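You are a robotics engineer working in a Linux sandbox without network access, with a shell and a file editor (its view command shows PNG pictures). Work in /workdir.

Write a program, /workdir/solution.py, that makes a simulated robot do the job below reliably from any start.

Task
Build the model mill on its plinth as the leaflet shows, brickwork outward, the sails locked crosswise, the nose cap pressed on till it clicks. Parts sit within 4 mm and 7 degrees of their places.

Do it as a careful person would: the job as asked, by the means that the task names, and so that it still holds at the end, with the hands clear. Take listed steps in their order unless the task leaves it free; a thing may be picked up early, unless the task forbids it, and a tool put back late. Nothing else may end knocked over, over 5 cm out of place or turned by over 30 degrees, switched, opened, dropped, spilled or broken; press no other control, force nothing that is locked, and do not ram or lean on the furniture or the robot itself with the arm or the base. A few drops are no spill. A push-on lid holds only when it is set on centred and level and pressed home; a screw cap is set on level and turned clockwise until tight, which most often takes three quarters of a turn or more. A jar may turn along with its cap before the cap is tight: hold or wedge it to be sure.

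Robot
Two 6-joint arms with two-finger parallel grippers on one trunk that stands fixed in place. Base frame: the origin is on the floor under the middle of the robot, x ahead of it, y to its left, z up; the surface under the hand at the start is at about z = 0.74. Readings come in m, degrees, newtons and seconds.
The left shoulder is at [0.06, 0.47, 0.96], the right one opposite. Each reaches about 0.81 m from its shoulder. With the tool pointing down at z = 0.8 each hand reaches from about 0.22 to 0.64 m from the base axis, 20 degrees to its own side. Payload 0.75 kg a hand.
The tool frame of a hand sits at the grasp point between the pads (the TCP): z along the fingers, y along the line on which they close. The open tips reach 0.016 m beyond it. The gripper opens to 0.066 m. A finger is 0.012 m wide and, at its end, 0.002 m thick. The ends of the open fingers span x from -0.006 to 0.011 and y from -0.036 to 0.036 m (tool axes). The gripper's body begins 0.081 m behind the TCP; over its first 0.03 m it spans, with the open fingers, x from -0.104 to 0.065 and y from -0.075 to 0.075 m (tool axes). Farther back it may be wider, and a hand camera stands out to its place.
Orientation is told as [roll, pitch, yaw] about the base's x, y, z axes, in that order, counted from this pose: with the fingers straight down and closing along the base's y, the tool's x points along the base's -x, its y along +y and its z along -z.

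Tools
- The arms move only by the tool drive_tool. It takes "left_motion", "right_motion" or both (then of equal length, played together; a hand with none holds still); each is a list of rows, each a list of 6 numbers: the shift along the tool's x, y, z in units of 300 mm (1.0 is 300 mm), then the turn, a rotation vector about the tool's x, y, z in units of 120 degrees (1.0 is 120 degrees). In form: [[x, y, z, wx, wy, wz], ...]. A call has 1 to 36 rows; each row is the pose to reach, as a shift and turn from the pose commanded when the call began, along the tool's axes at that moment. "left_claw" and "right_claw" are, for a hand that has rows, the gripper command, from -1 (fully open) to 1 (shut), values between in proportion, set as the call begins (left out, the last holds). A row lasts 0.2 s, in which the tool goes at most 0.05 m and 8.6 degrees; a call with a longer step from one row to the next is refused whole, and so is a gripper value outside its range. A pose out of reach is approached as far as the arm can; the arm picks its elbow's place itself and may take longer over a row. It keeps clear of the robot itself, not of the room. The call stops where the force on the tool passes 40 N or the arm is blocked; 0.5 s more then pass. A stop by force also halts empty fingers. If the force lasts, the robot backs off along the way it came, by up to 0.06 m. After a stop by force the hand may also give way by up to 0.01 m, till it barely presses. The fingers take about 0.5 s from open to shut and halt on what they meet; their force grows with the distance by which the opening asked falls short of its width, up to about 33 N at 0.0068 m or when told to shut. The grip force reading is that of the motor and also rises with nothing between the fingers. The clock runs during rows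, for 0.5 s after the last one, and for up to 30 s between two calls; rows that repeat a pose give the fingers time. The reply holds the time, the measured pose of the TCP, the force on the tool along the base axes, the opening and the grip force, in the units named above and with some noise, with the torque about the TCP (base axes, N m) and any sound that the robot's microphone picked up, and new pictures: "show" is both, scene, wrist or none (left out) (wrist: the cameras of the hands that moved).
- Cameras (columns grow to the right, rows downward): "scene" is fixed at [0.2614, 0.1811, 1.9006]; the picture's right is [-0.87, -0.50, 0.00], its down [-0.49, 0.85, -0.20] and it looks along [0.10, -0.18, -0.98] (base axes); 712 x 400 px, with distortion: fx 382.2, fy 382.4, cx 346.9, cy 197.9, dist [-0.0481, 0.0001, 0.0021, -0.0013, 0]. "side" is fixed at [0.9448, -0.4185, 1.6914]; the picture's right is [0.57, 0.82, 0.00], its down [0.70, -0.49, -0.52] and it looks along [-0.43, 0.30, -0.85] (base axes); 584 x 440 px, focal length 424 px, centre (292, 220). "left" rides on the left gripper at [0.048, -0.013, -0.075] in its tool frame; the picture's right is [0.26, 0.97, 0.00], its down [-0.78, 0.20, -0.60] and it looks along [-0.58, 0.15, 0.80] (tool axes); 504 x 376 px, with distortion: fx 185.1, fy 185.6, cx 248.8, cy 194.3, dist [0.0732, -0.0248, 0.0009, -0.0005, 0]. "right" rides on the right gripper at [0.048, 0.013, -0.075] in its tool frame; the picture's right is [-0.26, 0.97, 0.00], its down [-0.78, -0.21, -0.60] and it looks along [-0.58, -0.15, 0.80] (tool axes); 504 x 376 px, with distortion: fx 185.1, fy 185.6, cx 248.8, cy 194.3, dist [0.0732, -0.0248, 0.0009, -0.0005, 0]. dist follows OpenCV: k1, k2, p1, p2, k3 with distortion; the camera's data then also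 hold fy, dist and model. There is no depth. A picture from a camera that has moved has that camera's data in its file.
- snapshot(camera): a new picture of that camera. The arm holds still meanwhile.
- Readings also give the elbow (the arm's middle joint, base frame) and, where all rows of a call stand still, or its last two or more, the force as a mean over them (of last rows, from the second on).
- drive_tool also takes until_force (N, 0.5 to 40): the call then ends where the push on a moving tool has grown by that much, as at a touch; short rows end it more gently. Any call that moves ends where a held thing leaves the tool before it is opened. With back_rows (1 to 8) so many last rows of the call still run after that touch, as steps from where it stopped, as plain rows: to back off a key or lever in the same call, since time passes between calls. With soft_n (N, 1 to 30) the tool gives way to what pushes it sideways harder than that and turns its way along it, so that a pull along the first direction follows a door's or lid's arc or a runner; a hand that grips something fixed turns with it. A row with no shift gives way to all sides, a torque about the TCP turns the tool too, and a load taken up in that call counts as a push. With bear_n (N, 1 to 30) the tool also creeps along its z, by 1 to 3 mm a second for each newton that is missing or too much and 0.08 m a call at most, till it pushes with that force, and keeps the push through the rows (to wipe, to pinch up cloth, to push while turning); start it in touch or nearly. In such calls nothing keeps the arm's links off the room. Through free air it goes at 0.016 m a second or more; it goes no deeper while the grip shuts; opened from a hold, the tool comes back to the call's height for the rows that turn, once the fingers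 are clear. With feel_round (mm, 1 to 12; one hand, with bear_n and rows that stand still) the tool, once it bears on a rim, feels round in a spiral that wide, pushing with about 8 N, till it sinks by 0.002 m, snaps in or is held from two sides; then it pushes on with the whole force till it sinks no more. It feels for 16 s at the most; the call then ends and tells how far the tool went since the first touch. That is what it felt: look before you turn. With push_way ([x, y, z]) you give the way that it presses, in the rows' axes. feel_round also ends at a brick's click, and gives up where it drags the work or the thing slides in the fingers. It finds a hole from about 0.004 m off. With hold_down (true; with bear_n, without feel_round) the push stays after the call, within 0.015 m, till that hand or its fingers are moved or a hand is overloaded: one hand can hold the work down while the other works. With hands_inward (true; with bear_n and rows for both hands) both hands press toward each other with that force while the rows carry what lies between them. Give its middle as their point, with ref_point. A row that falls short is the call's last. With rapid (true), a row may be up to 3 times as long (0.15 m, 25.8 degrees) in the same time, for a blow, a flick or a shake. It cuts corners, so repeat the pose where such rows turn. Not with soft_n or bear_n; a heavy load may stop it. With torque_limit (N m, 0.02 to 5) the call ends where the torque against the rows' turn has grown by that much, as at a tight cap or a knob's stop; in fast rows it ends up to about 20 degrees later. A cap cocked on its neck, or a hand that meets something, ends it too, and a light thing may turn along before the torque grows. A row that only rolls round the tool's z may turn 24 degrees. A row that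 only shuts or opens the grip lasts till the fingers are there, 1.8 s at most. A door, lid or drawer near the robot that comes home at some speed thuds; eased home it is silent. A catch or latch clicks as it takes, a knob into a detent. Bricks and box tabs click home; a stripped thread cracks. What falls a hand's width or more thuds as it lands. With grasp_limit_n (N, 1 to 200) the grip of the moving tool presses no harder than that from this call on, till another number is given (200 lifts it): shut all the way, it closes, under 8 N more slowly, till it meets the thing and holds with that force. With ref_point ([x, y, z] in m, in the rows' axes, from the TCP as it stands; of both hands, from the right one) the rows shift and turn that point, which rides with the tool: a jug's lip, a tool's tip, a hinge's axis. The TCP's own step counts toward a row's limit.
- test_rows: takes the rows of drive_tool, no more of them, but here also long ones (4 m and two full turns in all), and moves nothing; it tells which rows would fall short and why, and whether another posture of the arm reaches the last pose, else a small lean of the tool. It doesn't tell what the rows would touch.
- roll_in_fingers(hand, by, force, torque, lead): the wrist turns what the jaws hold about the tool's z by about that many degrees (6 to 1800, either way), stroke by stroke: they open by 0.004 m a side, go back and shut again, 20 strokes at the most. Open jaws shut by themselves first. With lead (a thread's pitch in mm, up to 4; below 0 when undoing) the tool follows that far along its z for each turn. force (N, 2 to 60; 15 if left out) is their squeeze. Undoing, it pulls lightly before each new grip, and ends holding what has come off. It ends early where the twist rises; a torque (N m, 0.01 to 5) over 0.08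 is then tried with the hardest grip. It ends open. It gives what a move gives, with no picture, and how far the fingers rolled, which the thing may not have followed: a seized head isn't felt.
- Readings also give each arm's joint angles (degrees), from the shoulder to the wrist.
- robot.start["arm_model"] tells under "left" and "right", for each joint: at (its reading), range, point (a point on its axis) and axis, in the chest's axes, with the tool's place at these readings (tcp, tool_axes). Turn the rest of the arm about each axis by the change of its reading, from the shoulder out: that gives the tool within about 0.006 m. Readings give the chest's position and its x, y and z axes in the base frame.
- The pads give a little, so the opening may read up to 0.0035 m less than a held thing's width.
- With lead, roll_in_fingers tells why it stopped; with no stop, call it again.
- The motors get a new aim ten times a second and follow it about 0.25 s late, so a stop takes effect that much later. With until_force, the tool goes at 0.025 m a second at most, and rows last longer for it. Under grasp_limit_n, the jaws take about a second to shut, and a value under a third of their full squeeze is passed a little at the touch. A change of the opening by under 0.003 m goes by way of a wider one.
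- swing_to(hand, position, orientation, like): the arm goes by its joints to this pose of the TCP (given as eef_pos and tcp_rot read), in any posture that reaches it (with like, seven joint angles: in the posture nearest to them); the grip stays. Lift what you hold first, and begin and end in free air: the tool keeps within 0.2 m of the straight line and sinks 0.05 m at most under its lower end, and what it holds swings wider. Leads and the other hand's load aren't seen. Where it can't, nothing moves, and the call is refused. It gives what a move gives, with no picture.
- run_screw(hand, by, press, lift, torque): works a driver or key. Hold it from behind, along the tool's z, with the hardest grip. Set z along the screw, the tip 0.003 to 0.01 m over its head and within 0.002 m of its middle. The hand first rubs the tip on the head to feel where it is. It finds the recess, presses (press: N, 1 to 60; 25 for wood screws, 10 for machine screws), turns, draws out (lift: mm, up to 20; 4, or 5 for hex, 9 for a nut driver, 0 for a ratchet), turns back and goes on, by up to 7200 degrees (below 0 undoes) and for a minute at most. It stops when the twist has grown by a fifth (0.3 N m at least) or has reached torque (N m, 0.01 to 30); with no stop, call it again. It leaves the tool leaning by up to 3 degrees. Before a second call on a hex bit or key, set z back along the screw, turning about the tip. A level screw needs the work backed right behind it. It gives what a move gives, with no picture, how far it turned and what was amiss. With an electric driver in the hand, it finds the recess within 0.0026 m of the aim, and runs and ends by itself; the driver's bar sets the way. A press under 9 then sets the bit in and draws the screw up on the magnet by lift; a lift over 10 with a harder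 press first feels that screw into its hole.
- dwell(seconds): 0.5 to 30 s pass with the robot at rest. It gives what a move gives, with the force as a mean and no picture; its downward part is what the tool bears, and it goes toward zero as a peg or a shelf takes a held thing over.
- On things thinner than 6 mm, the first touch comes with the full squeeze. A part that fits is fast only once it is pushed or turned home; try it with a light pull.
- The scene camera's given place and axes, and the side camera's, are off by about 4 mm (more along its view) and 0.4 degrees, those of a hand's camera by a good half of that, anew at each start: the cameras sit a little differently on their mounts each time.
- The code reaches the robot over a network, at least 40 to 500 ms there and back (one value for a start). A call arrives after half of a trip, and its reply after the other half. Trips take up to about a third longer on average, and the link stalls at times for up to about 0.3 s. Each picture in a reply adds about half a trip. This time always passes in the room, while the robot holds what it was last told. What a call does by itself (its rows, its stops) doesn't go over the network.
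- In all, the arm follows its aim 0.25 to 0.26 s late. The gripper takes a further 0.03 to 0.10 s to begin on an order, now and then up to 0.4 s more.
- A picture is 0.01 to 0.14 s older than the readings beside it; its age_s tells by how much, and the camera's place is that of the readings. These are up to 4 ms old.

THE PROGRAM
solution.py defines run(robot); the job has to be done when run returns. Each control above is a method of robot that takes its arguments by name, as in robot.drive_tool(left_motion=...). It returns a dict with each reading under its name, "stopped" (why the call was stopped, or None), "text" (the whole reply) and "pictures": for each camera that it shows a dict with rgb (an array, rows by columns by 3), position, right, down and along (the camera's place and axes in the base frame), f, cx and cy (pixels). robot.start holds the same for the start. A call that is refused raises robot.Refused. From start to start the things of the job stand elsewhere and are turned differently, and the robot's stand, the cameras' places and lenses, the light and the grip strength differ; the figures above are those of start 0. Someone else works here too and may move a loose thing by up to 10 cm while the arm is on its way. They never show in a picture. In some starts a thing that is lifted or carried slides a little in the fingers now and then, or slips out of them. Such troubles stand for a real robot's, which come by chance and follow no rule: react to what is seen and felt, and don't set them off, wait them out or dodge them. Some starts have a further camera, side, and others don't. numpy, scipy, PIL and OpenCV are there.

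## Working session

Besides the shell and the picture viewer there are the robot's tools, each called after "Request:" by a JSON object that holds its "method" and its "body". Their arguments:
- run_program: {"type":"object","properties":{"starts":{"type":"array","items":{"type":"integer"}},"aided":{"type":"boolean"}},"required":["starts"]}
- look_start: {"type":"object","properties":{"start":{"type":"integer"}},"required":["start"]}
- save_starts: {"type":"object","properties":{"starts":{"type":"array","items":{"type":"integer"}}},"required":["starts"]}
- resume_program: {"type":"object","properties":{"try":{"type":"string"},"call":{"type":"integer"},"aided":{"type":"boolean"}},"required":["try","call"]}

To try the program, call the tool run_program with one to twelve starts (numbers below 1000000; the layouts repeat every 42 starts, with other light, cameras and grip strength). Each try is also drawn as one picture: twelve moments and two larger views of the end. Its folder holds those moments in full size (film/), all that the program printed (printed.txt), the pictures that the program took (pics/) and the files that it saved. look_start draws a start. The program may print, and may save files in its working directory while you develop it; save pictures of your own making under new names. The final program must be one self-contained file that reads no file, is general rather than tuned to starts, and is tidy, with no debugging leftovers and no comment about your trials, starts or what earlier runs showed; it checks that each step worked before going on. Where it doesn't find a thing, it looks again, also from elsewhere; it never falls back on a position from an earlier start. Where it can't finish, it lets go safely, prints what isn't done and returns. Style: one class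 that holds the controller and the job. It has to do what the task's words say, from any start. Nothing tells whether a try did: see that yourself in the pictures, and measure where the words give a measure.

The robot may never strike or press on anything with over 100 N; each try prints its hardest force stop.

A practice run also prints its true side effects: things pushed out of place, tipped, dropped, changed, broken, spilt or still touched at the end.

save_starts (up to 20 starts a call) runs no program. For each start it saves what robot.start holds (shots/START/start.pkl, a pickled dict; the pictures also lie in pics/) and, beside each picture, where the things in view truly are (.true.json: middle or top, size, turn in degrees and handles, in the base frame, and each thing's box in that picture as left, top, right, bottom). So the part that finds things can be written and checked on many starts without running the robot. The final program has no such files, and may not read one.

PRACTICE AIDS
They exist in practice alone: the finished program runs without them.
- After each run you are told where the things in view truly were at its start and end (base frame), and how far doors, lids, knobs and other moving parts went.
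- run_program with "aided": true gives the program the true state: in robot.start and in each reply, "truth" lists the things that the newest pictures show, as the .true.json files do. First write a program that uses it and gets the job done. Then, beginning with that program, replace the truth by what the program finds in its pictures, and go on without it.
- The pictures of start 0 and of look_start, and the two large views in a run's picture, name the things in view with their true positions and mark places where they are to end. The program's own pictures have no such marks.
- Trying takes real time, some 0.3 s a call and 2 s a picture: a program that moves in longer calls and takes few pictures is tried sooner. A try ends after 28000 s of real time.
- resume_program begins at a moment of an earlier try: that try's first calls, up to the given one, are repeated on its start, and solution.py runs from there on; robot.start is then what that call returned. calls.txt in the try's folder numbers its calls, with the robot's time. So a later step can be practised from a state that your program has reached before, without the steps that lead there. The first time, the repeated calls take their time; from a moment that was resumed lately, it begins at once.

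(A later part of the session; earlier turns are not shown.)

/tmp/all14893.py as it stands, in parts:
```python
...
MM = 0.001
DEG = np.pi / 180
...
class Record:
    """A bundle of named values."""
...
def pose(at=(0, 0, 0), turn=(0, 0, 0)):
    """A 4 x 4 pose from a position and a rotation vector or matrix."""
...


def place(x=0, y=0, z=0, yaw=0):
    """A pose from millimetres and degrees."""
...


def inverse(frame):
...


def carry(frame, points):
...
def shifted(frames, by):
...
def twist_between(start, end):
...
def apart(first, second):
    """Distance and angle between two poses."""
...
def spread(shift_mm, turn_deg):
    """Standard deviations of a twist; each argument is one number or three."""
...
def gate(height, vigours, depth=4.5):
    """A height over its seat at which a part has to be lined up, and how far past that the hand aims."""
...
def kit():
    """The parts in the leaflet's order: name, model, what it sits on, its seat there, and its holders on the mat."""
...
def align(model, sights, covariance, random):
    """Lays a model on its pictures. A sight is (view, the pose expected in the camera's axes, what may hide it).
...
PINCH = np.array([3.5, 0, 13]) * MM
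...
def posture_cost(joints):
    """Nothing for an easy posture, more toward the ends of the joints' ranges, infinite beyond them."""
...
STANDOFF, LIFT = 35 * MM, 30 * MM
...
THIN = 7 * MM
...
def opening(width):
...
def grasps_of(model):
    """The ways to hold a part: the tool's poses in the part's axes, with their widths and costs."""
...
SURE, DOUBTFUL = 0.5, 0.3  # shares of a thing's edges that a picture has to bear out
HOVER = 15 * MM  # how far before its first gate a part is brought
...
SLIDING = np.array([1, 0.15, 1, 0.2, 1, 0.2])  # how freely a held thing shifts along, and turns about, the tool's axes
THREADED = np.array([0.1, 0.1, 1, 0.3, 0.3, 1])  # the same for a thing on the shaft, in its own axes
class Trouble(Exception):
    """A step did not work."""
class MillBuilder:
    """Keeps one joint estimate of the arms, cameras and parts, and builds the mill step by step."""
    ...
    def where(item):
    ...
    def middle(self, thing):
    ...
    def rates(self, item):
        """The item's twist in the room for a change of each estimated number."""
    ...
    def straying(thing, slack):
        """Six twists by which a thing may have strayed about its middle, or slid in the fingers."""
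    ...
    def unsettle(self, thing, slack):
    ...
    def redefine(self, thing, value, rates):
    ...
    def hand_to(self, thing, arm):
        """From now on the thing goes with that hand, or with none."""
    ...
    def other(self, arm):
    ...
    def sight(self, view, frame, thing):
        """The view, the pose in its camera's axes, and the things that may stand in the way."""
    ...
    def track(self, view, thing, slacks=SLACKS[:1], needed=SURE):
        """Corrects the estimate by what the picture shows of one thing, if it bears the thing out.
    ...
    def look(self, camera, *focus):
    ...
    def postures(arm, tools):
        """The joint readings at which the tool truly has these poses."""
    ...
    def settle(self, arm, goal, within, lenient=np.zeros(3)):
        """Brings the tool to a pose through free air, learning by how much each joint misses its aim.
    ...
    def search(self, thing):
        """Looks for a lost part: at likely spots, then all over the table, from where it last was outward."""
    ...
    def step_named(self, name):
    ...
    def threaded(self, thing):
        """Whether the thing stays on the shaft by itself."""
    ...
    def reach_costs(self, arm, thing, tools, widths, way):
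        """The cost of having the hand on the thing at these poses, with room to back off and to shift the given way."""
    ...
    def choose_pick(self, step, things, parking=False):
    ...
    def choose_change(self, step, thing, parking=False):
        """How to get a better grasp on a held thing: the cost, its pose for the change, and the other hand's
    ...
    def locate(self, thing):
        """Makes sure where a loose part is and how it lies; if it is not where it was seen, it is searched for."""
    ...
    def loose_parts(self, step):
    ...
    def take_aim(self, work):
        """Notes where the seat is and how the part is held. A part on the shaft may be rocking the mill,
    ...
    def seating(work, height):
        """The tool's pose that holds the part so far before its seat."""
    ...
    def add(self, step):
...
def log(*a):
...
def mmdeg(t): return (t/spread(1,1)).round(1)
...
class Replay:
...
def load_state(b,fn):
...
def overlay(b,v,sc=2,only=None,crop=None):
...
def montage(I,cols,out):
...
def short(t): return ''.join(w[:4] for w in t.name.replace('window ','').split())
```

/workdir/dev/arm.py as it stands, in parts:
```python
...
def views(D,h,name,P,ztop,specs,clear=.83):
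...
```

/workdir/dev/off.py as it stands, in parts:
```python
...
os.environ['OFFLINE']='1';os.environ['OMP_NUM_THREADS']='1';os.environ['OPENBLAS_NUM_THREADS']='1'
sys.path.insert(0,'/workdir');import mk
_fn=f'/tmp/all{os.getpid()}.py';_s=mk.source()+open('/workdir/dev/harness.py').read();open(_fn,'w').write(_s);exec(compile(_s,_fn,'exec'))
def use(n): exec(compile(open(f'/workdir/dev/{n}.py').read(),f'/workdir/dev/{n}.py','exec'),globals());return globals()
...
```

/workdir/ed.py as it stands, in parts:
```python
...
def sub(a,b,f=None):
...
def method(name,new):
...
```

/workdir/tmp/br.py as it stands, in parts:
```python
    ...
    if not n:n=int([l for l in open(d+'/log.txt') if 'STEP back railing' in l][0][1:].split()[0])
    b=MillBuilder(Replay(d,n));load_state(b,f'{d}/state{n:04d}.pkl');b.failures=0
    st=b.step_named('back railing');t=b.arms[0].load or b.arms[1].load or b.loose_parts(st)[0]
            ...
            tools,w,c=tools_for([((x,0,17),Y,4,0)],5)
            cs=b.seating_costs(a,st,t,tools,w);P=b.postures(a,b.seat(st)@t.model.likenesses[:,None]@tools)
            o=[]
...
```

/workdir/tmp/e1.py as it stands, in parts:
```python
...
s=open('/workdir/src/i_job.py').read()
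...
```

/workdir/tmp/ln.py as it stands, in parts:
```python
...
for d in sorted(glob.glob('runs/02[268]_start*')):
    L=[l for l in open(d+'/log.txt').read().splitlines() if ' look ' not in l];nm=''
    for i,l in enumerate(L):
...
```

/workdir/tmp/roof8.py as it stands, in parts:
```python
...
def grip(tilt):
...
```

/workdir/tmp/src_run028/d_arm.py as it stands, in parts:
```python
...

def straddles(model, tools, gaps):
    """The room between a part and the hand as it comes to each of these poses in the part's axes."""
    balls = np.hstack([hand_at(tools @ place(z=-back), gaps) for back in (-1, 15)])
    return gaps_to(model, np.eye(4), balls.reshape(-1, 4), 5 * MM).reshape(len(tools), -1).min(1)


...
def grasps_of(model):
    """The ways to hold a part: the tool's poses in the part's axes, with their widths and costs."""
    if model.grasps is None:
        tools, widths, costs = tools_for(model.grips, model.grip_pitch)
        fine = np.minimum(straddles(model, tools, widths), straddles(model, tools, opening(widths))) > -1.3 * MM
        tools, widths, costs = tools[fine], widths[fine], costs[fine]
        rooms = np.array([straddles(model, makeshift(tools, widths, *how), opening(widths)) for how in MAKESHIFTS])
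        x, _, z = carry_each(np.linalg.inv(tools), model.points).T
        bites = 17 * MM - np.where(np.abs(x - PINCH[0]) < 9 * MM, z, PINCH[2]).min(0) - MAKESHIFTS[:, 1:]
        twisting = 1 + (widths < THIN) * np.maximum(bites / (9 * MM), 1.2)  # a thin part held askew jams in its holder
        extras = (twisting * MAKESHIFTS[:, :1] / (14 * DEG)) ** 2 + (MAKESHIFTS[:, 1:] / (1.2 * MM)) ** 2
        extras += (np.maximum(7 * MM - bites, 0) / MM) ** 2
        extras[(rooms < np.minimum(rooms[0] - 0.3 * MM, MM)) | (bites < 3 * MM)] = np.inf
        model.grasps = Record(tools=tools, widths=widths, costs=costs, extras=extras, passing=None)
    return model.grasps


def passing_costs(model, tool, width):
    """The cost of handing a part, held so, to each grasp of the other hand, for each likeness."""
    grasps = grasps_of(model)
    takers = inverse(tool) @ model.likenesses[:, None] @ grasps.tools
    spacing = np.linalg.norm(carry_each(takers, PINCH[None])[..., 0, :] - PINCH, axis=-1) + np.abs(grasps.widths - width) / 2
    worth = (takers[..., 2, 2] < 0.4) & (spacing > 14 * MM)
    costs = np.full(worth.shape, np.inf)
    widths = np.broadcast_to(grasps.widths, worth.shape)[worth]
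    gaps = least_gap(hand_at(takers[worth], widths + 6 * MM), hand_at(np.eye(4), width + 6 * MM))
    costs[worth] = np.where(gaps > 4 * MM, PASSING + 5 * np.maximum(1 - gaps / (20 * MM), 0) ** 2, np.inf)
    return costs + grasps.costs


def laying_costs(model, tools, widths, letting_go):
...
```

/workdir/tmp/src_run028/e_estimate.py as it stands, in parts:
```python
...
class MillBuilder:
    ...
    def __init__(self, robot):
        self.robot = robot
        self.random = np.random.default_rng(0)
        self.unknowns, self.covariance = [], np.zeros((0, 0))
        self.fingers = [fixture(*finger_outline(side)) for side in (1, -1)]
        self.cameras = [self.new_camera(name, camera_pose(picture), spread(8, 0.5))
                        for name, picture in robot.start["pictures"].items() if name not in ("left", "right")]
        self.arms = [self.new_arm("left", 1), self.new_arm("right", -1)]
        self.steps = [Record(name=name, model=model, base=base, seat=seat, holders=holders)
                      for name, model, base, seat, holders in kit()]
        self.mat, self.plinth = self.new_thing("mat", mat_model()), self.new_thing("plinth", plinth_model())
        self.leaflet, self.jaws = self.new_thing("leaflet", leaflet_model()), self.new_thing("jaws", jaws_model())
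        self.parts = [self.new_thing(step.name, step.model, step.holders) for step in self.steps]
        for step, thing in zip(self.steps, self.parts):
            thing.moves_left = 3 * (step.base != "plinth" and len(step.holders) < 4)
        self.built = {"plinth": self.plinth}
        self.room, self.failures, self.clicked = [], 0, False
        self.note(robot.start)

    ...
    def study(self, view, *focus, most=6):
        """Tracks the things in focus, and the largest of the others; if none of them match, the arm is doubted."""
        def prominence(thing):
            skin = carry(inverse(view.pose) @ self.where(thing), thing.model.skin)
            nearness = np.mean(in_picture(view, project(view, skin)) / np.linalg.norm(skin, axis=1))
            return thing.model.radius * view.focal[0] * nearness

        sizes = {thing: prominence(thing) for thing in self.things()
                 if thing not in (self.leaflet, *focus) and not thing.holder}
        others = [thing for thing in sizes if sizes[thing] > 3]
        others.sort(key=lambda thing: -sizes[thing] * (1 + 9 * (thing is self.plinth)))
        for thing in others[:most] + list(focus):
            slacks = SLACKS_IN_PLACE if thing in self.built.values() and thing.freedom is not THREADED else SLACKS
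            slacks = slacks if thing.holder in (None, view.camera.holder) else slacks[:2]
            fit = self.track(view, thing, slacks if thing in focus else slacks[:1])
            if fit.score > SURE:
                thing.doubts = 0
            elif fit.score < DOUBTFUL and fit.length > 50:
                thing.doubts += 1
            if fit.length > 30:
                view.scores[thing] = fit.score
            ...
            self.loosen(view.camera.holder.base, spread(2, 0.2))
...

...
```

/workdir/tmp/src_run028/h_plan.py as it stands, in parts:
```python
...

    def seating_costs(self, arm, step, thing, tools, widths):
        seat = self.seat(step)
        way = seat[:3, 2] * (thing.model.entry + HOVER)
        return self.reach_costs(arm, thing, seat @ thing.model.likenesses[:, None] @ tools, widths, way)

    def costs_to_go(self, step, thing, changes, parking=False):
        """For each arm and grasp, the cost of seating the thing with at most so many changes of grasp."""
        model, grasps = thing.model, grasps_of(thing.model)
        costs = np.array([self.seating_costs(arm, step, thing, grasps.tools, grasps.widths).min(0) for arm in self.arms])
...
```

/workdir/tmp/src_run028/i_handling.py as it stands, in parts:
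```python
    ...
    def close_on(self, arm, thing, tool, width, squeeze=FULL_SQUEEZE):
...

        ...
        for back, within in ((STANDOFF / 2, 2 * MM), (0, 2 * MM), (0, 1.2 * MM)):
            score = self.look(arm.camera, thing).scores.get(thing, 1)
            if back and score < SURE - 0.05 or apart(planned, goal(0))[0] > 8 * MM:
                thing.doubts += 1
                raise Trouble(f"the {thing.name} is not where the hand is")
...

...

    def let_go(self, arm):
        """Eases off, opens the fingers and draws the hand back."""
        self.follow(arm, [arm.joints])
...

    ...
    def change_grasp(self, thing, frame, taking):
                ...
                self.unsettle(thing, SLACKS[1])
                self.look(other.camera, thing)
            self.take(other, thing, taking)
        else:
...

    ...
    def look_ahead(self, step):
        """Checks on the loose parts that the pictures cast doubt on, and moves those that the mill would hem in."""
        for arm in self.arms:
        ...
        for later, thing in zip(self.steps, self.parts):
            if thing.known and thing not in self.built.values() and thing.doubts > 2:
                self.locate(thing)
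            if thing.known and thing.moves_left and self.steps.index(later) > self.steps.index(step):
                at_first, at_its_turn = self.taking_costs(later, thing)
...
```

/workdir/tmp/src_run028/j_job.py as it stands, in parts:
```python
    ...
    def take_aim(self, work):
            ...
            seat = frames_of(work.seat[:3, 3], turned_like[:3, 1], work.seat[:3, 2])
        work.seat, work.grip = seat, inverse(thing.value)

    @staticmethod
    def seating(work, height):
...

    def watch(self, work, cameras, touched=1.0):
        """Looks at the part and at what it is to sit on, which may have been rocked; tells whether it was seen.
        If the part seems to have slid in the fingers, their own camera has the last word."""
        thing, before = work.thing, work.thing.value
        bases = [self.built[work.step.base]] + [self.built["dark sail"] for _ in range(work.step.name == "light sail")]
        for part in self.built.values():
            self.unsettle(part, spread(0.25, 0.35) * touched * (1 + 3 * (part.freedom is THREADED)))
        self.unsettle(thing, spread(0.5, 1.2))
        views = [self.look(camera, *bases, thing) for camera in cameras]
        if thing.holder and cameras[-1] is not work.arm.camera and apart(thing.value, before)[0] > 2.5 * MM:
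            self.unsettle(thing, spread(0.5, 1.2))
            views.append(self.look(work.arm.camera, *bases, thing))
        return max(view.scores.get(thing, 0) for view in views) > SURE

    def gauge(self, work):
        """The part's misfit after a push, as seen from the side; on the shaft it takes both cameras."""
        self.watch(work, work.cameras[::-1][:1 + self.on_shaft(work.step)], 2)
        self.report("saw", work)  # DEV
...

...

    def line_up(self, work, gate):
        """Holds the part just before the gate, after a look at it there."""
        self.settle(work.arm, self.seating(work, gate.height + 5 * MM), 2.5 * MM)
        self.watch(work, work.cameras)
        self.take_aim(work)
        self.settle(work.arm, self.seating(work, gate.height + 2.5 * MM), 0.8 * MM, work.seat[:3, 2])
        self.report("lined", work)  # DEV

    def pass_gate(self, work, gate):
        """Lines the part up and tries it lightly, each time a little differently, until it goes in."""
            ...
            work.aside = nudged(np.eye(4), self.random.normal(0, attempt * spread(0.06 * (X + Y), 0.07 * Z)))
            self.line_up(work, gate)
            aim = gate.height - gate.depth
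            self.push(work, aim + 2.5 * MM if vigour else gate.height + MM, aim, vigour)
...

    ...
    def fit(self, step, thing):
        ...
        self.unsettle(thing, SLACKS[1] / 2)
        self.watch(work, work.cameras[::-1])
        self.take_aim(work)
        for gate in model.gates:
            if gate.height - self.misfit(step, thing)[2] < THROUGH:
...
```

```bash
cd /workdir; cat > tmp/ed1.py <<'EOF'
import sys;sys.path.insert(0,'/workdir')
from ed import *
# joint check of the grip
sub('''    def let_go(self, arm):
''','''    def check_grip(self, thing, views):
        """If one of the pictures does not bear out how a part is held, that is worked out anew from all of them at once:
        it may sit askew, or have swung round in the fingers."""
        def fitted(turn, slack):
            guess, strays = swung(turn) @ thing.value, self.straying(thing, slack / SLIDING)
            sights = [self.sight(view, thing.holder.tool @ guess, thing) for view in views]
            fit = align(thing.model, sights, strays @ strays.T, self.random)
            return fit.score - abs(turn) / 500, guess @ fit.move

        if thing.holder and len(views) > 1 and min(view.scores.get(thing, 1) for view in views) < SURE + 0.1:
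            for view in views:
                view.pose = self.where(view.camera)
            score, value = max((fitted(turn, spread(2.5, 5)) for turn in range(-36, 37, 9)), key=lambda choice: choice[0])
            self.checked = score, fitted(0, spread(0.3, 0.5))[0], value  # DEV
            if score > max(fitted(0, spread(0.3, 0.5))[0] + 0.08, SURE - 0.05):
                self.redefine(thing, value, 0 * self.rates(thing))
                self.unsettle(thing, spread(1, 2) / SLIDING)
                for view in views:
                    view.pose = self.where(view.camera)
                    view.scores[thing] = self.track(view, thing, needed=DOUBTFUL).score

    def let_go(self, arm):
''')
sub('''def straddles(model, tools, gaps):
''','''def swung(degrees):
    """The turn of a part about the line between the fingertips, in the tool's axes."""
    return pose(PINCH, Y * degrees * DEG) @ pose(-PINCH)


def straddles(model, tools, gaps):
''')
sub('''        self.look(arm.camera, thing)
        if taking:
''','''        view = self.look(arm.camera, thing)
        if taking:
''')
sub('''                self.look(other.camera, thing)
''','''                self.check_grip(thing, [view, self.look(other.camera, thing)])
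''')
sub('''            views.append(self.look(work.arm.camera, *bases, thing))
''','''            views.append(self.look(work.arm.camera, *bases, thing))
        self.check_grip(thing, views[-2:])
''')
EOF
python3 tmp/ed1.py; cat > tmp/cg.py <<'EOF'
# replays hand-over looks and the first looks of fits, and reports what check_grip does
import sys,glob,re;sys.path.insert(0,'dev')
from off import *
G=use('devcls');Dev=G['Dev'];I=[]
class Stop(BaseException):pass
class T(Dev):
    def say(s,*a):pass
    def report(s,w,k):
        if w=='lined':raise Stop
    def check_grip(s,t,V):
        v0=t.value;s.checked=None;sc=[round(v.scores.get(t,-1),2) for v in V];c=(s.middle(t),60,60);B=[overlay(s,v,3,[t],c) for v in V]
        t0=time.time();MillBuilder.check_grip(s,t,V)
        if s.checked:
            ch=t.value is not v0
            print(s.tag,s.robot.n,short(t),sc,'joint %.2f now %.2f'%s.checked[:2],mmdeg(twist_between(inverse(v0)@pose(PINCH),inverse(s.checked[2])@pose(PINCH))),['','ADOPT'][ch],[round(v.scores.get(t,-1),2) for v in V] if ch else '','%.1fs'%(time.time()-t0),flush=True)
            if ch:
                for o,v in zip(B,V):cv2.putText(o,f'{s.tag} {s.robot.n}',(3,15),0,.5,(0,255,255));I.extend([o,overlay(s,v,3,[t],c)])
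    def fit(s,*a): raise Stop
for a in sys.argv[2:]:
    tag,ns=a.split(':');d='runs/'+tag.replace('_','_start');log_=open(d+'/log.txt').read()
    for n in map(int,ns.split(',')):
        b=T(Replay(d,n));load_state(b,f'{d}/state{n:04d}.pkl');b.tag=tag
        m=re.search(r'\[%d t.*\]  fit (.*) (left|right) \['%n,log_)
        try:
            if m:MillBuilder.fit(b,b.step_named(m[1]),b.arms[0].load or b.arms[1].load)
            else:MillBuilder.add(b,[s for s in b.steps if s.name not in b.built][0])
        except Stop:pass
        except (Diverged,Trouble) as e:print('  ==',n,str(e)[:50])
if I:montage(I,4,sys.argv[1])
EOF
(python3 tmp/cg.py tmp/a.png 028_152:521,613,625,641,677,690,724,748 028_156:435,449,463,479 > tmp/o1 & python3 tmp/cg.py tmp/b.png 028_166:189,577 028_140:298 028_148:345 028_154:432 028_157:242 028_167:307,457,490 028_289:436 028_331:565 > tmp/o2; wait); cat tmp/o1 tmp/o2
```

```text
028_152 529 fronrail [np.float64(0.68), np.float64(0.59)] joint 0.64 now 0.60 [ 0.3 -1.1  0.5 -0.2  0.7 14.4]   0.5s
  == 521 call 538: snapshot left vs drive_tool None
028_152 620 fronrail [np.float64(0.59), np.float64(0.5)] joint 0.51 now 0.44 [-3.5  1.3 -1.2  1.2 -8.  -2.7]   0.5s
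  == 613 the front railing is not where the hand is
028_152 633 fronrail [np.float64(0.58), np.float64(0.55)] joint 0.56 now 0.57 [ 0.4  0.3  0.4  0.2 -0.4  0.7]   0.5s
  == 625 the front railing is not where the hand is
028_152 647 fronrail [np.float64(0.6), np.float64(0.34)] joint 0.49 now 0.49 [ 0.7  4.8 -0.1  4.  -0.7  1.9]   0.7s
028_152 650 fronrail [np.float64(0.39), np.float64(0.61)] joint 0.51 now 0.48 [ 1.3  3.  -0.2  7.  -3.2 -2.7]   0.6s
  == 641 call 652: drive_tool None vs snapshot right
028_152 684 fronrail [np.float64(0.78), np.float64(0.23)] joint 0.61 now 0.38 [-11.3   5.   -1.3  -9.4 -28.6   0.8] ADOPT [np.float64(0.6), np.float64(0.72)] 0.8s
  == 677 the front railing is not where the hand is
028_152 698 fronrail [np.float64(0.57), np.float64(0.56)] joint 0.60 now 0.55 [-0.1 -0.1 -0.1 -1.8  0.6  3.1]   0.4s
  == 690 call 704: drive_tool None vs snapshot right
028_152 731 fronrail [np.float64(0.61), np.float64(0.27)] joint 0.49 now 0.40 [ 13.9   2.2 -12.1   3.5 -38.1  -2.6] ADOPT [np.float64(0.45), np.float64(0.48)] 0.4s
  == 724 call 739: drive_tool None vs snapshot left
028_152 755 fronrail [np.float64(0.34), np.float64(0.55)] joint 0.50 now 0.39 [  9.9  -3.   -2.   -0.1 -32.3   2.3] ADOPT [np.float64(0.53), np.float64(0.46)] 0.5s
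028_152 761 fronrail [np.float64(0.43), np.float64(0.55)] joint 0.50 now 0.50 [-0.6 -0.7 -0.2  2.4  0.6  3. ]   0.6s
028_156 442 righrail [np.float64(0.55), np.float64(0.41)] joint 0.43 now 0.34 [ 0.9  0.2 -2.7  0.8  0.   0.5]   0.4s
  == 435 the left arm has no free way
028_156 457 righrail [np.float64(0.75), np.float64(0.48)] joint 0.54 now 0.51 [ 2.1  0.5 -1.3  0.8  1.2 -1. ]   0.4s
  == 449 call 466: snapshot left vs drive_tool None
  == 463 the right railing is not where the hand is
028_156 485 righrail [np.float64(0.29), np.float64(0.79)] joint 0.50 now 0.49 [ 0.3  0.  -0.4 -0.3  1.2  0.3]   0.4s
  == 479 stopped in row 4 (right hand): the force on the to
028_166 196 backwall [np.float64(0.34), np.float64(0.8)] joint 0.78 now 0.77 [-0.2 -0.1 -0.1 -0.   0.6 -0.4]   0.5s
028_166 582 door [np.float64(0.38), np.float64(0.71)] joint 0.59 now 0.60 [-0.4 -0.1  0.6  0.2 -0.6 -0.1]   0.5s
028_166 585 door [np.float64(0.67), np.float64(0.28)] joint 0.55 now 0.55 [-0.3 -0.1  0.4  0.2 -0.8 -0.1]   0.5s
028_140 304 door [np.float64(0.39), np.float64(0.9)] joint 0.72 now 0.71 [-0.3  0.1  0.4  0.1 -0.2  0.1]   0.4s
028_140 307 door [np.float64(0.74), np.float64(0.39)] joint 0.63 now 0.63 [-0.2  0.   0.3  0.2 -0.3  0.1]   0.4s
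028_148 351 door [np.float64(0.44), np.float64(0.8)] joint 0.70 now 0.70 [-0.1  0.1  0.1 -0.3  0.1 -0.1]   0.6s
028_148 355 door [np.float64(0.57), np.float64(0.31)] joint 0.47 now 0.49 [ 0.2  0.1  1.1 -0.1  2.4  0.2]   0.5s
028_154 438 door [np.float64(0.39), np.float64(0.9)] joint 0.75 now 0.74 [-0.2  0.   0.3  0.3 -0.8  0.3]   0.4s
028_154 442 door [np.float64(0.77), np.float64(0.27)] joint 0.63 now 0.61 [-0.3  0.1  0.5  0.1 -0.4  0.1]   0.4s
028_157 249 door [np.float64(0.55), np.float64(0.75)] joint 0.68 now 0.69 [-0.1 -0.  -0.1  0.3 -0.4 -0.1]   0.4s
028_157 252 door [np.float64(0.8), np.float64(0.47)] joint 0.70 now 0.70 [-0.1  0.   0.4 -0.4  0.7 -0.3]   0.5s
028_167 314 door [np.float64(0.32), np.float64(0.89)] joint 0.77 now 0.78 [ 0.  -0.1  0.   0.6  0.   0.2]   0.5s
028_167 317 door [np.float64(0.84), np.float64(0.33)] joint 0.75 now 0.75 [-0.  -0.   0.   0.3  0.   0.1]   0.5s
028_167 462 righrail [np.float64(0.49), np.float64(0.72)] joint 0.54 now 0.52 [ 0.7 -0.  -0.  -0.2  1.8 -0.1]   0.7s
028_167 465 righrail [np.float64(0.69), np.float64(0.46)] joint 0.54 now 0.52 [ 0.7  0.1 -0.1 -0.3  1.7 -0.3]   0.6s
028_167 498 backrail [np.float64(0.74), np.float64(0.53)] joint 0.65 now 0.66 [ 0.  -0.   0.1  0.  -0.  -0. ]   0.6s
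028_167 501 backrail [np.float64(0.46), np.float64(0.42)] joint 0.39 now 0.43 [-2.8  8.2  2.5 -8.4 -3.3 -5.8]   0.5s
028_289 441 door [np.float64(0.28), np.float64(0.63)] joint 0.52 now 0.53 [ 0.1 -0.1 -0.3  1.6 -0.6  0.5]   0.4s
028_289 444 door [np.float64(0.62), np.float64(0.3)] joint 0.50 now 0.53 [-0.1  0.1  0.3 -0.6  0.1 -0.2]   0.4s
028_331 570 backrail [np.float64(0.45), np.float64(0.74)] joint 0.54 now 0.53 [ 0.4 -0.2 -0.7 -0.1  0.5  0.2]   0.5s
028_331 573 backrail [np.float64(0.71), np.float64(0.52)] joint 0.59 now 0.60 [-0.1 -0.1 -0.1  0.1 -0.2  0.2]   0.5s
```

View /workdir/tmp/a.png

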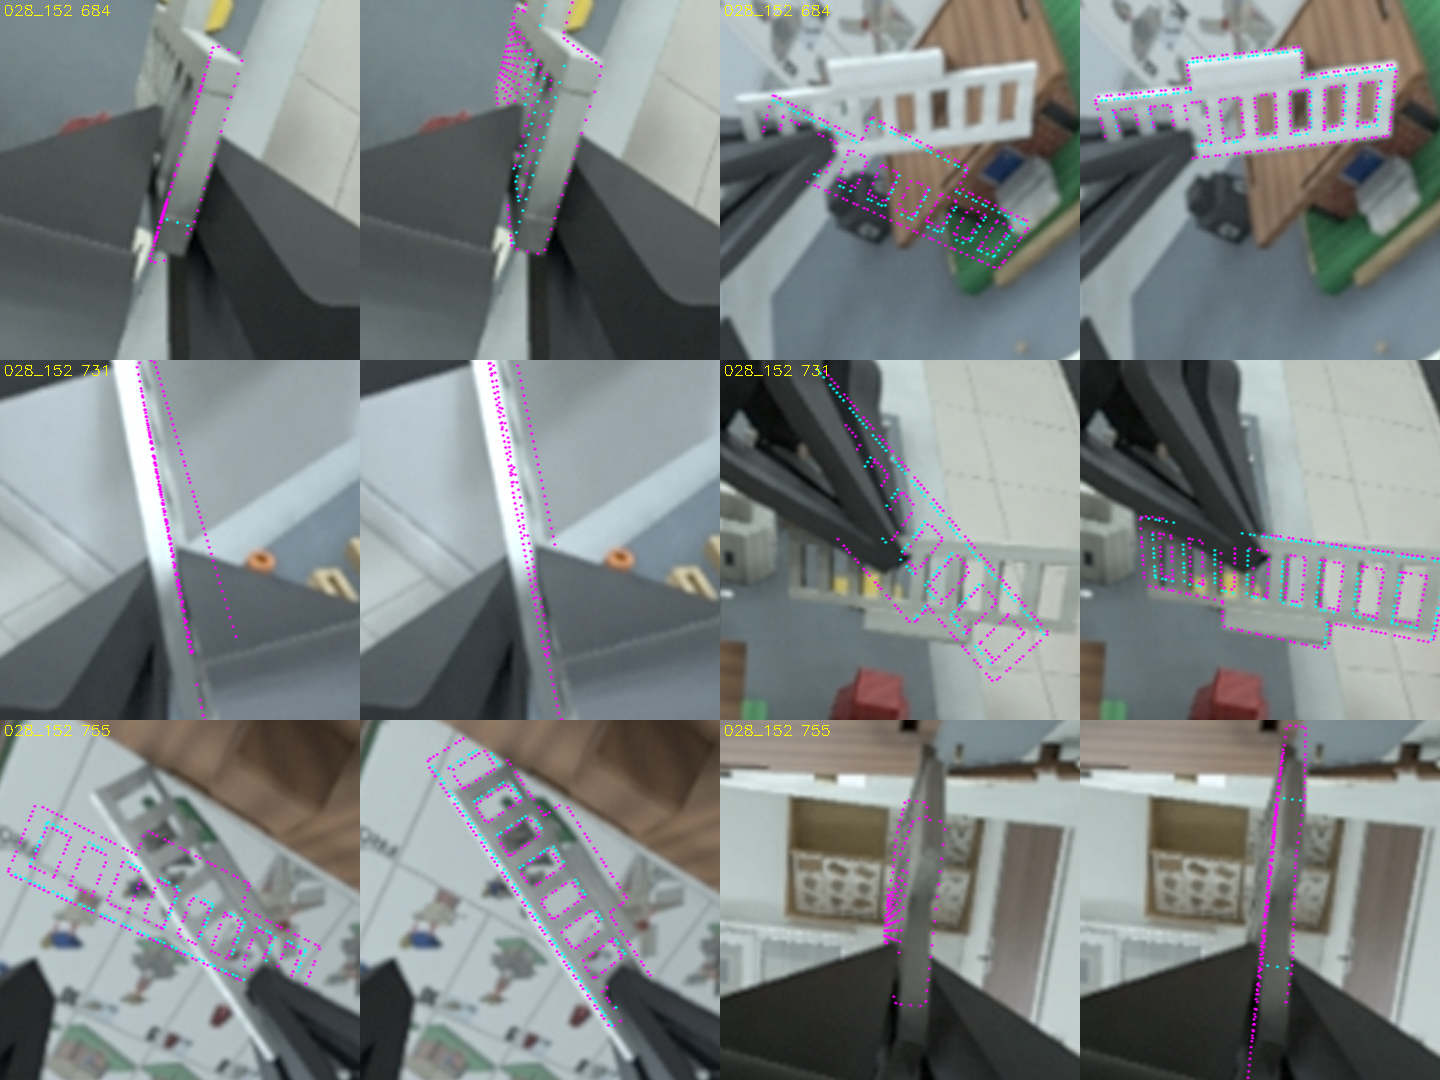

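```bash
cd /workdir; cat > tmp/ed2.py <<'EOF'
import sys;sys.path.insert(0,'/workdir')
from ed import *
method('check_grip','''
    def check_grip(self, thing, own, side):
        """If the picture from its own hand or that from the side does not bear out how a part is held, that is worked
        out anew from both: it may sit askew, or have swung round in the fingers."""
        def best_of(guesses, views, slack):
            strays = self.straying(thing, slack)
            fits = [align(thing.model, [self.sight(view, thing.holder.tool @ guess, thing) for view in views],
                          strays @ strays.T, self.random) for guess in guesses]
            return max(((fit.score, guess @ fit.move) for fit, guess in zip(fits, guesses)), key=lambda choice: choice[0])

        if min(own.scores.get(thing, 1), side.scores.get(thing, 1)) < SURE + 0.1:
            own.pose = self.where(own.camera)
            _, guess = best_of([swung(turn) @ thing.value for turn in range(-40, 41, 8)], [side], spread(3, 4))
            _, guess = best_of([guess @ place(x) for x in range(-24, 25, 6)], [side], spread(3, 4))
            score, value = best_of([guess, thing.value] * 3, [own, side], spread(1.5, 3) / SLIDING)
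            self.checked = score, best_of([thing.value], [own, side], spread(0.5, 1))[0], value  # DEV
            if score > max(best_of([thing.value], [own, side], spread(0.5, 1))[0] + 0.08, SURE - 0.05):
                self.redefine(thing, value, 0 * self.rates(thing))
                self.unsettle(thing, spread(0.7, 1.5) / SLIDING)
                for view in (side, own):
                    view.pose = self.where(view.camera)
                    view.scores[thing] = self.track(view, thing, needed=DOUBTFUL).score
''')
sub('''self.check_grip(thing, [view, self.look(other.camera, thing)])''','''self.check_grip(thing, view, self.look(other.camera, thing))''')
method('watch','''
    def watch(self, work, cameras, touched=1.0):
        """Looks at the part and at what it is to sit on, which may have been rocked; tells whether it was seen.
        If the part seems to have slid in the fingers, their own camera has a look too."""
        thing, before, own = work.thing, work.thing.value, work.arm.camera
        bases = [self.built[work.step.base]] + [self.built["dark sail"] for _ in range(work.step.name == "light sail")]
        for part in self.built.values():
            self.unsettle(part, spread(0.25, 0.35) * touched * (1 + 3 * (part.freedom is THREADED)))
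        self.unsettle(thing, spread(0.5, 1.2))
        views = {camera: self.look(camera, *bases, thing) for camera in cameras}
        if thing.holder and cameras[-1] is not own and apart(thing.value, before)[0] > 2.5 * MM:
            self.unsettle(thing, spread(0.5, 1.2))
            views[own] = self.look(own, *bases, thing)
        if thing.holder and len(views) == 2:
            self.check_grip(thing, *map(views.get, work.cameras))
        return max(view.scores.get(thing, 0) for view in views.values()) > SURE
''')
EOF
python3 tmp/ed2.py; sed -i 's/def check_grip(s,t,V):/def check_grip(s,t,*V):/; s/MillBuilder.check_grip(s,t,V)/MillBuilder.check_grip(s,t,*V)/; s/round(v.scores.get(t,-1),2)/float(round(v.scores.get(t,-1),2))/g' tmp/cg.py
(python3 tmp/cg.py tmp/a.png 028_152:521,613,625,641,677,690,724,748  > tmp/o1 & python3 tmp/cg.py tmp/b.png 028_156:435,449,463,479 028_166:189,577 028_140:298 028_148:345 028_154:432 028_157:242 028_167:307,457,490 028_289:436 028_331:565 > tmp/o2; wait); cat tmp/o1 tmp/o2 | grep -v ==
```

```text
028_152 529 fronrail [0.68, 0.59] joint 0.66 now 0.59 [ 0.3 -1.2  0.5 -0.2  0.8 14.3]   0.6s
028_152 620 fronrail [0.59, 0.5] joint 0.59 now 0.44 [ 0.9  3.3  1.2 -4.4  2.8 -4.5] ADOPT [0.6, 0.64] 1.1s
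028_152 633 fronrail [0.58, 0.55] joint 0.56 now 0.56 [ 0.3  0.3  0.4  0.3 -0.4  0.5]   0.9s
028_152 647 fronrail [0.34, 0.6] joint 0.51 now 0.48 [ 0.3  3.6 -0.3  3.4 -0.6  3.4]   0.9s
028_152 650 fronrail [0.38, 0.6] joint 0.52 now 0.47 [ 1.1  3.2 -0.1  7.  -2.8 -2.7]   1.1s
028_152 684 fronrail [0.78, 0.23] joint 0.68 now 0.38 [-11.5   5.1  -1.4  -9.4 -28.5   0.5] ADOPT [0.6, 0.75] 1.1s
028_152 698 fronrail [0.57, 0.56] joint 0.60 now 0.54 [-0.1 -0.  -0.1 -1.8  0.6  2.9]   1.1s
028_152 731 fronrail [0.61, 0.27] joint 0.67 now 0.40 [ 16.1   6.1 -10.9   4.5 -40.7  -0.2] ADOPT [0.63, 0.71] 0.9s
028_152 755 fronrail [0.55, 0.34] joint 0.62 now 0.38 [  7.6  -0.7  11.7  -1.6 -32.9  -7.9] ADOPT [0.49, 0.72] 1.0s
028_152 761 fronrail [0.49, 0.65] joint 0.59 now 0.59 [-0.1  0.1  0.1 -0.5  0.5 -0.3]   0.8s
028_156 442 righrail [0.55, 0.41] joint 0.48 now 0.36 [ 0.9 -1.2 -2.5  4.  -0.   3.9] ADOPT [0.68, 0.45] 0.8s
028_156 457 righrail [0.75, 0.48] joint 0.57 now 0.52 [ 2.  -0.9 -0.9  3.1  2.1  3.5]   1.0s
028_156 485 righrail [0.79, 0.29] joint 0.51 now 0.49 [ 0.3  0.1 -0.4 -0.3  1.2  0.3]   1.1s
028_166 196 backwall [0.8, 0.34] joint 0.78 now 0.76 [-0.2 -0.1 -0.1 -0.   0.6 -0.4]   0.9s
028_166 582 door [0.71, 0.38] joint 0.60 now 0.60 [-0.4 -0.1  0.6  0.  -0.7 -0.2]   0.7s
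028_166 585 door [0.67, 0.33] joint 0.57 now 0.56 [-0.3 -0.1  0.4  0.2 -0.8 -0.1]   0.6s
028_140 304 door [0.9, 0.39] joint 0.72 now 0.71 [-0.3  0.1  0.4  0.1 -0.2  0.2]   0.6s
028_140 307 door [0.74, 0.39] joint 0.63 now 0.63 [-0.2  0.1  0.3  0.1 -0.4  0.1]   0.6s
028_148 351 door [0.8, 0.44] joint 0.70 now 0.70 [-0.   0.   0.1 -0.2  0.1 -0.1]   0.7s
028_148 355 door [0.57, 0.3] joint 0.47 now 0.49 [ 0.1  0.   0.9 -0.2  1.6  0.3]   0.6s
028_154 438 door [0.9, 0.39] joint 0.74 now 0.74 [-0.4  0.1  0.6 -0.2 -0.7 -0. ]   0.8s
028_154 442 door [0.77, 0.3] joint 0.63 now 0.62 [-0.4  0.1  0.6  0.1 -0.4  0.2]   1.0s
028_157 249 door [0.75, 0.55] joint 0.68 now 0.69 [-0.1 -0.  -0.   0.2 -0.3 -0.1]   0.8s
028_157 252 door [0.74, 0.47] joint 0.66 now 0.66 [-0.1  0.   0.4 -0.2  0.8 -0.2]   0.8s
028_167 314 door [0.89, 0.32] joint 0.77 now 0.77 [ 0.  -0.1  0.   0.5  0.1  0.1]   0.5s
028_167 317 door [0.84, 0.26] joint 0.74 now 0.74 [-0.  -0.   0.   0.2  0.   0.1]   0.6s
028_167 462 righrail [0.72, 0.49] joint 0.55 now 0.53 [ 0.8  0.1  0.  -0.3  1.9 -0.3]   1.2s
028_167 465 righrail [0.69, 0.46] joint 0.56 now 0.53 [ 1.   0.1 -0.1 -0.3  1.5 -0.2]   1.1s
028_167 498 backrail [0.53, 0.74] joint 0.66 now 0.65 [ 0.   0.   0.   0.1  0.  -0.1]   1.0s
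028_167 501 backrail [0.46, 0.42] joint 0.44 now 0.43 [ 12.9   2.3 -13.  -14.5  -0.5  15. ]   1.3s
028_289 441 door [0.63, 0.28] joint 0.53 now 0.53 [-0.1  0.   0.2 -0.1  0.1 -0.1]   0.7s
028_289 444 door [0.62, 0.34] joint 0.54 now 0.54 [-0.2  0.1  0.3 -0.4 -0.1 -0.1]   0.5s
028_331 570 backrail [0.74, 0.45] joint 0.54 now 0.54 [ 0.4 -0.2 -0.7 -0.2  0.6  0.1]   0.9s
028_331 573 backrail [0.73, 0.52] joint 0.60 now 0.60 [ 0.1 -0.1 -0.1  0.1 -0.2  0.1]   1.0s
```

View /workdir/tmp/a.png

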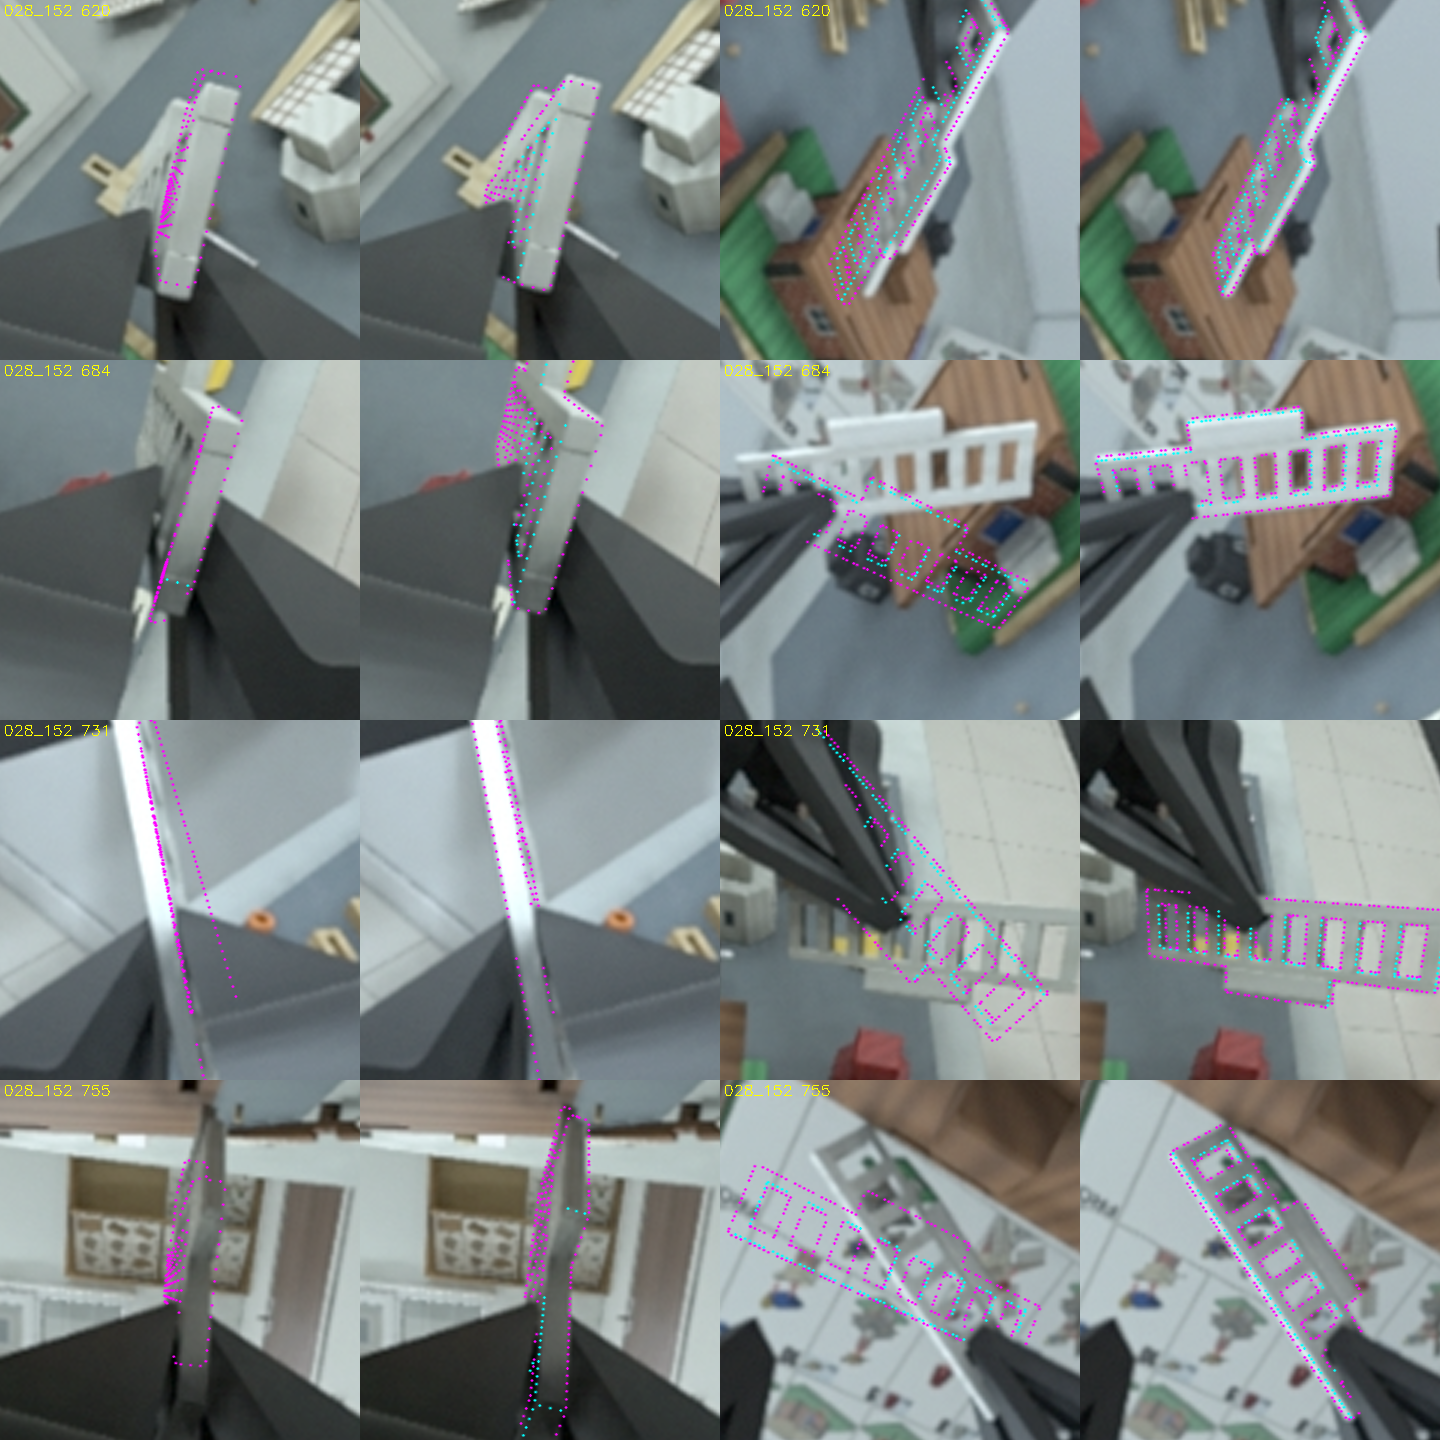

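```bash
cd /workdir; cat > tmp/ed3.py <<'EOF'
import sys;sys.path.insert(0,'/workdir')
from ed import *
sub('''            if score > max(best_of([thing.value], [own, side], spread(0.5, 1))[0] + 0.08, SURE - 0.05):
''','''            leap = np.linalg.norm(carry(value - thing.value, thing.model.corners), axis=1).max()
            if score > max(best_of([thing.value], [own, side], spread(0.5, 1))[0], SURE - 0.1) + 0.02 + leap / (400 * MM):
''')
sub('''            slacks = slacks if thing.holder in (None, view.camera.holder) else slacks[:2]
''','''            if thing.holder and (thing.holder is not view.camera.holder or thing.holder.width < THIN):
                slacks = slacks[:2]
''')
sub('''            if back and score < SURE - 0.05 or apart''','''            if back and score < (DOUBTFUL if thing.holder else SURE - 0.05) or apart''')
sub('''        model.grasps = Record(tools=tools, widths=widths, costs=costs, extras=extras, passing=None)
''','''        narrow = straddles(model, tools @ pose(-Z * STANDOFF), opening(widths)) < 7 * MM
        model.grasps = Record(tools=tools, widths=widths, costs=costs, extras=extras, narrow=narrow, passing=None)
''')
sub('''    return costs + grasps.costs

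''','''    return costs + grasps.costs + 4 * grasps.narrow

''')
method('seating_costs','''
    def seating_costs(self, arm, step, thing, tools, widths):
        """The cost of seating the thing with these grasps; it is higher where a small slip would put the seat out of reach."""
        seat = self.seat(step)
        tools, way = seat @ thing.model.likenesses[:, None] @ tools, seat[:3, 2] * (thing.model.entry + HOVER)
        slipped = self.postures(arm, np.array([tools @ place(z=3) @ swung(turn) for turn in (-4, 4)]))
        return self.reach_costs(arm, thing, tools, widths, way) + 1.5 * np.isinf(posture_cost(slipped)).sum(0)
''')
sub('''        work.seat, work.grip = seat, inverse(thing.value)
''','''        work.seat, work.grip = seat, inverse(thing.value)
        work.arm.way_back = self.seating(work, thing.model.entry + HOVER)
''')
method('line_up','''
    def line_up(self, work, gate):
        """Holds the part just before the gate, after a look at it there; tells whether the arm got it there."""
        self.settle(work.arm, self.seating(work, gate.height + 5 * MM), 2.5 * MM)
        self.review(work, work.cameras)
        self.settle(work.arm, self.seating(work, gate.height + 2.5 * MM), 0.8 * MM, work.seat[:3, 2])
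        self.report("lined", work)  # DEV
        return np.linalg.norm((inverse(work.seat) @ self.where(work.thing))[:2, 3]) < 3.5 * MM
''')
sub('''    def gauge(self, work):
''','''    def review(self, work, cameras):
        """Takes aim anew after a look, and makes sure that the part can still be seated if it has swung in the fingers."""
        arm, thing, before = work.arm, work.thing, work.grip
        self.watch(work, cameras)
        self.take_aim(work)
        if apart(before, work.grip)[1] > 8 * DEG and not self.threaded(thing):
            if np.isinf(self.seating_costs(arm, work.step, thing, work.grip[None], arm.width).min()):
                arm.way_back = shifted(arm.tool, work.seat[:3, 2] * HOVER)
                raise Trouble(f"the {work.step.name} has swung in the fingers")

    def gauge(self, work):
''')
sub('''            self.line_up(work, gate)
            aim = ''','''            if not self.line_up(work, gate):
                continue
            aim = ''')
sub('''        self.watch(work, work.cameras[::-1])
        self.take_aim(work)
''','''        self.review(work, work.cameras[::-1])
''')
EOF
python3 tmp/ed3.py; grep -n "way_back" src/*.py
```

```text
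src/e_estimate.py:58:                     load=None, width=0.0, wear=0, lost_aim=True, way_back=None,
src/i_handling.py:68:        arm.way_back, planned = arm.tool, goal(0)
src/i_handling.py:88:        arm.way_back = None
src/i_handling.py:151:        arm.way_back = arm.tool @ pose(-Z * STANDOFF)
src/i_handling.py:158:        twist, arm.way_back = twist_between(arm.tool, arm.way_back), None
src/i_handling.py:185:            arm.way_back = arm.tool
src/j_job.py:29:        work.arm.way_back = self.seating(work, thing.model.entry + HOVER)
src/j_job.py:74:                arm.way_back = shifted(arm.tool, work.seat[:3, 2] * HOVER)
src/j_job.py:218:        arm.way_back = hover
src/j_job.py:250:                elif arm.way_back is not None:
```

```bash
cd /workdir; cat > tmp/ed4.py <<'EOF'
import sys;sys.path.insert(0,'/workdir')
from ed import *
sub('''        work.arm.way_back = self.seating(work, thing.model.entry + HOVER)
''','')
method('review','''
    def review(self, work, cameras):
        """Takes aim anew after a look, and makes sure that the part can still be seated if it has swung in the fingers."""
        arm, thing, before = work.arm, work.thing, work.grip
        self.watch(work, cameras)
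        self.take_aim(work)
        if apart(before, work.grip)[1] > 8 * DEG and not self.threaded(thing):
            if self.seating_costs(arm, work.step, thing, work.grip[None], arm.width)[0, 0] > 50:
                raise Trouble(f"the {work.step.name} has swung in the fingers")
        arm.way_back = self.seating(work, thing.model.entry + HOVER)
''')
sub('''            if thing.known and thing not in self.built.values() and thing.doubts > 2:
                self.locate(thing)
''','''            if thing not in self.built.values() and (thing.doubts > 2 if thing.known else thing.moves_left):
                thing.moves_left -= not thing.known
                self.locate(thing)
''')
sub('''thing.moves_left = 3 * (''','''thing.moves_left = 4 * (''')
sub('''"""Checks on the loose parts that the pictures cast doubt on, and moves''','''"""Checks on the loose parts that are lost or in doubt, and moves''')
EOF
python3 tmp/ed4.py; python3 tmp/cg.py tmp/a.png 028_166:189 028_152:641,748; cat > tmp/nr.py <<'EOF'
import sys,glob,re;sys.path.insert(0,'dev')
from off import *
seen=[]
for n,m,*_ in kit():
    if m in seen:continue
    seen.append(m);g=grasps_of(m);print(n,g.narrow.sum(),len(g.narrow))
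G=use('devcls');Dev=G['Dev']
for d in ('152','156','331','154','148'):
    d='runs/028_start'+d
    n=int([l for l in open(d+'/log.txt') if 'STEP back railing' in l][0][1:].split()[0])
    b=MillBuilder(Replay(d,n));load_state(b,f'{d}/state{n:04d}.pkl');b.failures=0
    st=b.step_named('back railing')
    c,t,a,g=b.choose_pick(st,b.loose_parts(st));print(d,round(c,1),a.name,(carry(g[0],PINCH)*1e3).round(0),g[0][:3,2].round(1),g[2]/DEG)
    b.hand_to(t,a);t.value=inverse(g[0]);a.width=g[1]
    print('  held',b.seating_costs(a,st,t,g[0][None],g[1]).min())
    c,f,g=b.choose_change(st,t);print('  ',round(c,1),g and ((carry(g[0],PINCH)*1e3).round(0),g[0][:3,2].round(1),b.seating_costs(b.other(a),st,t,g[0][None],g[1]).min()))
EOF
python3 tmp/nr.py
```

```text
028_166 196 backwall [0.8, 0.34] joint 0.78 now 0.76 [-0.2 -0.1 -0.1 -0.   0.6 -0.4]   1.1s
  == 189 the right window wall has swung in the fingers
028_152 647 fronrail [0.34, 0.6] joint 0.50 now 0.48 [ 1.4  4.4 -0.1  3.7 -1.4  2.5]   1.0s
  == 641 the back railing has swung in the fingers
028_152 755 fronrail [0.55, 0.34] joint 0.62 now 0.38 [  7.6  -0.7  11.7  -1.6 -32.9  -7.9] ADOPT [0.49, 0.72] 0.9s
  == 748 the back railing has swung in the fingers
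back window wall 194 340
door wall 194 340
doorstep 0 146
deck 18 40
back railing 91 213
wide storey 42 70
medium storey 46 78
narrow storey 32 78
head 93 193
fantail 108 436
roof 178 526
ring 0 48
dark sail 55 114
light sail 55 114
nose cap 0 48
runs/028_start152 12.7 right [ 0.  0. 17.] [-0.3  0.  -1. ] 0.0
  held inf
   13.0 (array([-39.,   0.,  17.]), array([ 0.9, -0. , -0.5]), np.float64(1.679967582248132))
runs/028_start156 10.5 right [-39.   0.  17.] [ 0.7 -0.  -0.7] 0.0
  held 4.028551560988555
   14.6 (array([13.,  0., 17.]), array([-0.9,  0. , -0.5]), np.float64(inf))
runs/028_start331 12.4 right [ 0.  0. 17.] [-0.3  0.  -1. ] 0.0
  held inf
   12.7 (array([-39.,   0.,  17.]), array([ 0.9, -0. , -0.5]), np.float64(1.4017359439633525))
runs/028_start154 12.8 right [ 0.  0. 17.] [-0.3  0.  -1. ] 0.0
  held inf
   13.1 (array([-39.,   0.,  17.]), array([ 0.9, -0. , -0.5]), np.float64(1.7374562231328))
runs/028_start148 12.8 right [ 0.  0. 17.] [-0.3  0.  -1. ] 0.0
  held inf
   13.1 (array([-39.,   0.,  17.]), array([ 0.9, -0. , -0.5]), np.float64(1.7940929489307509))
```

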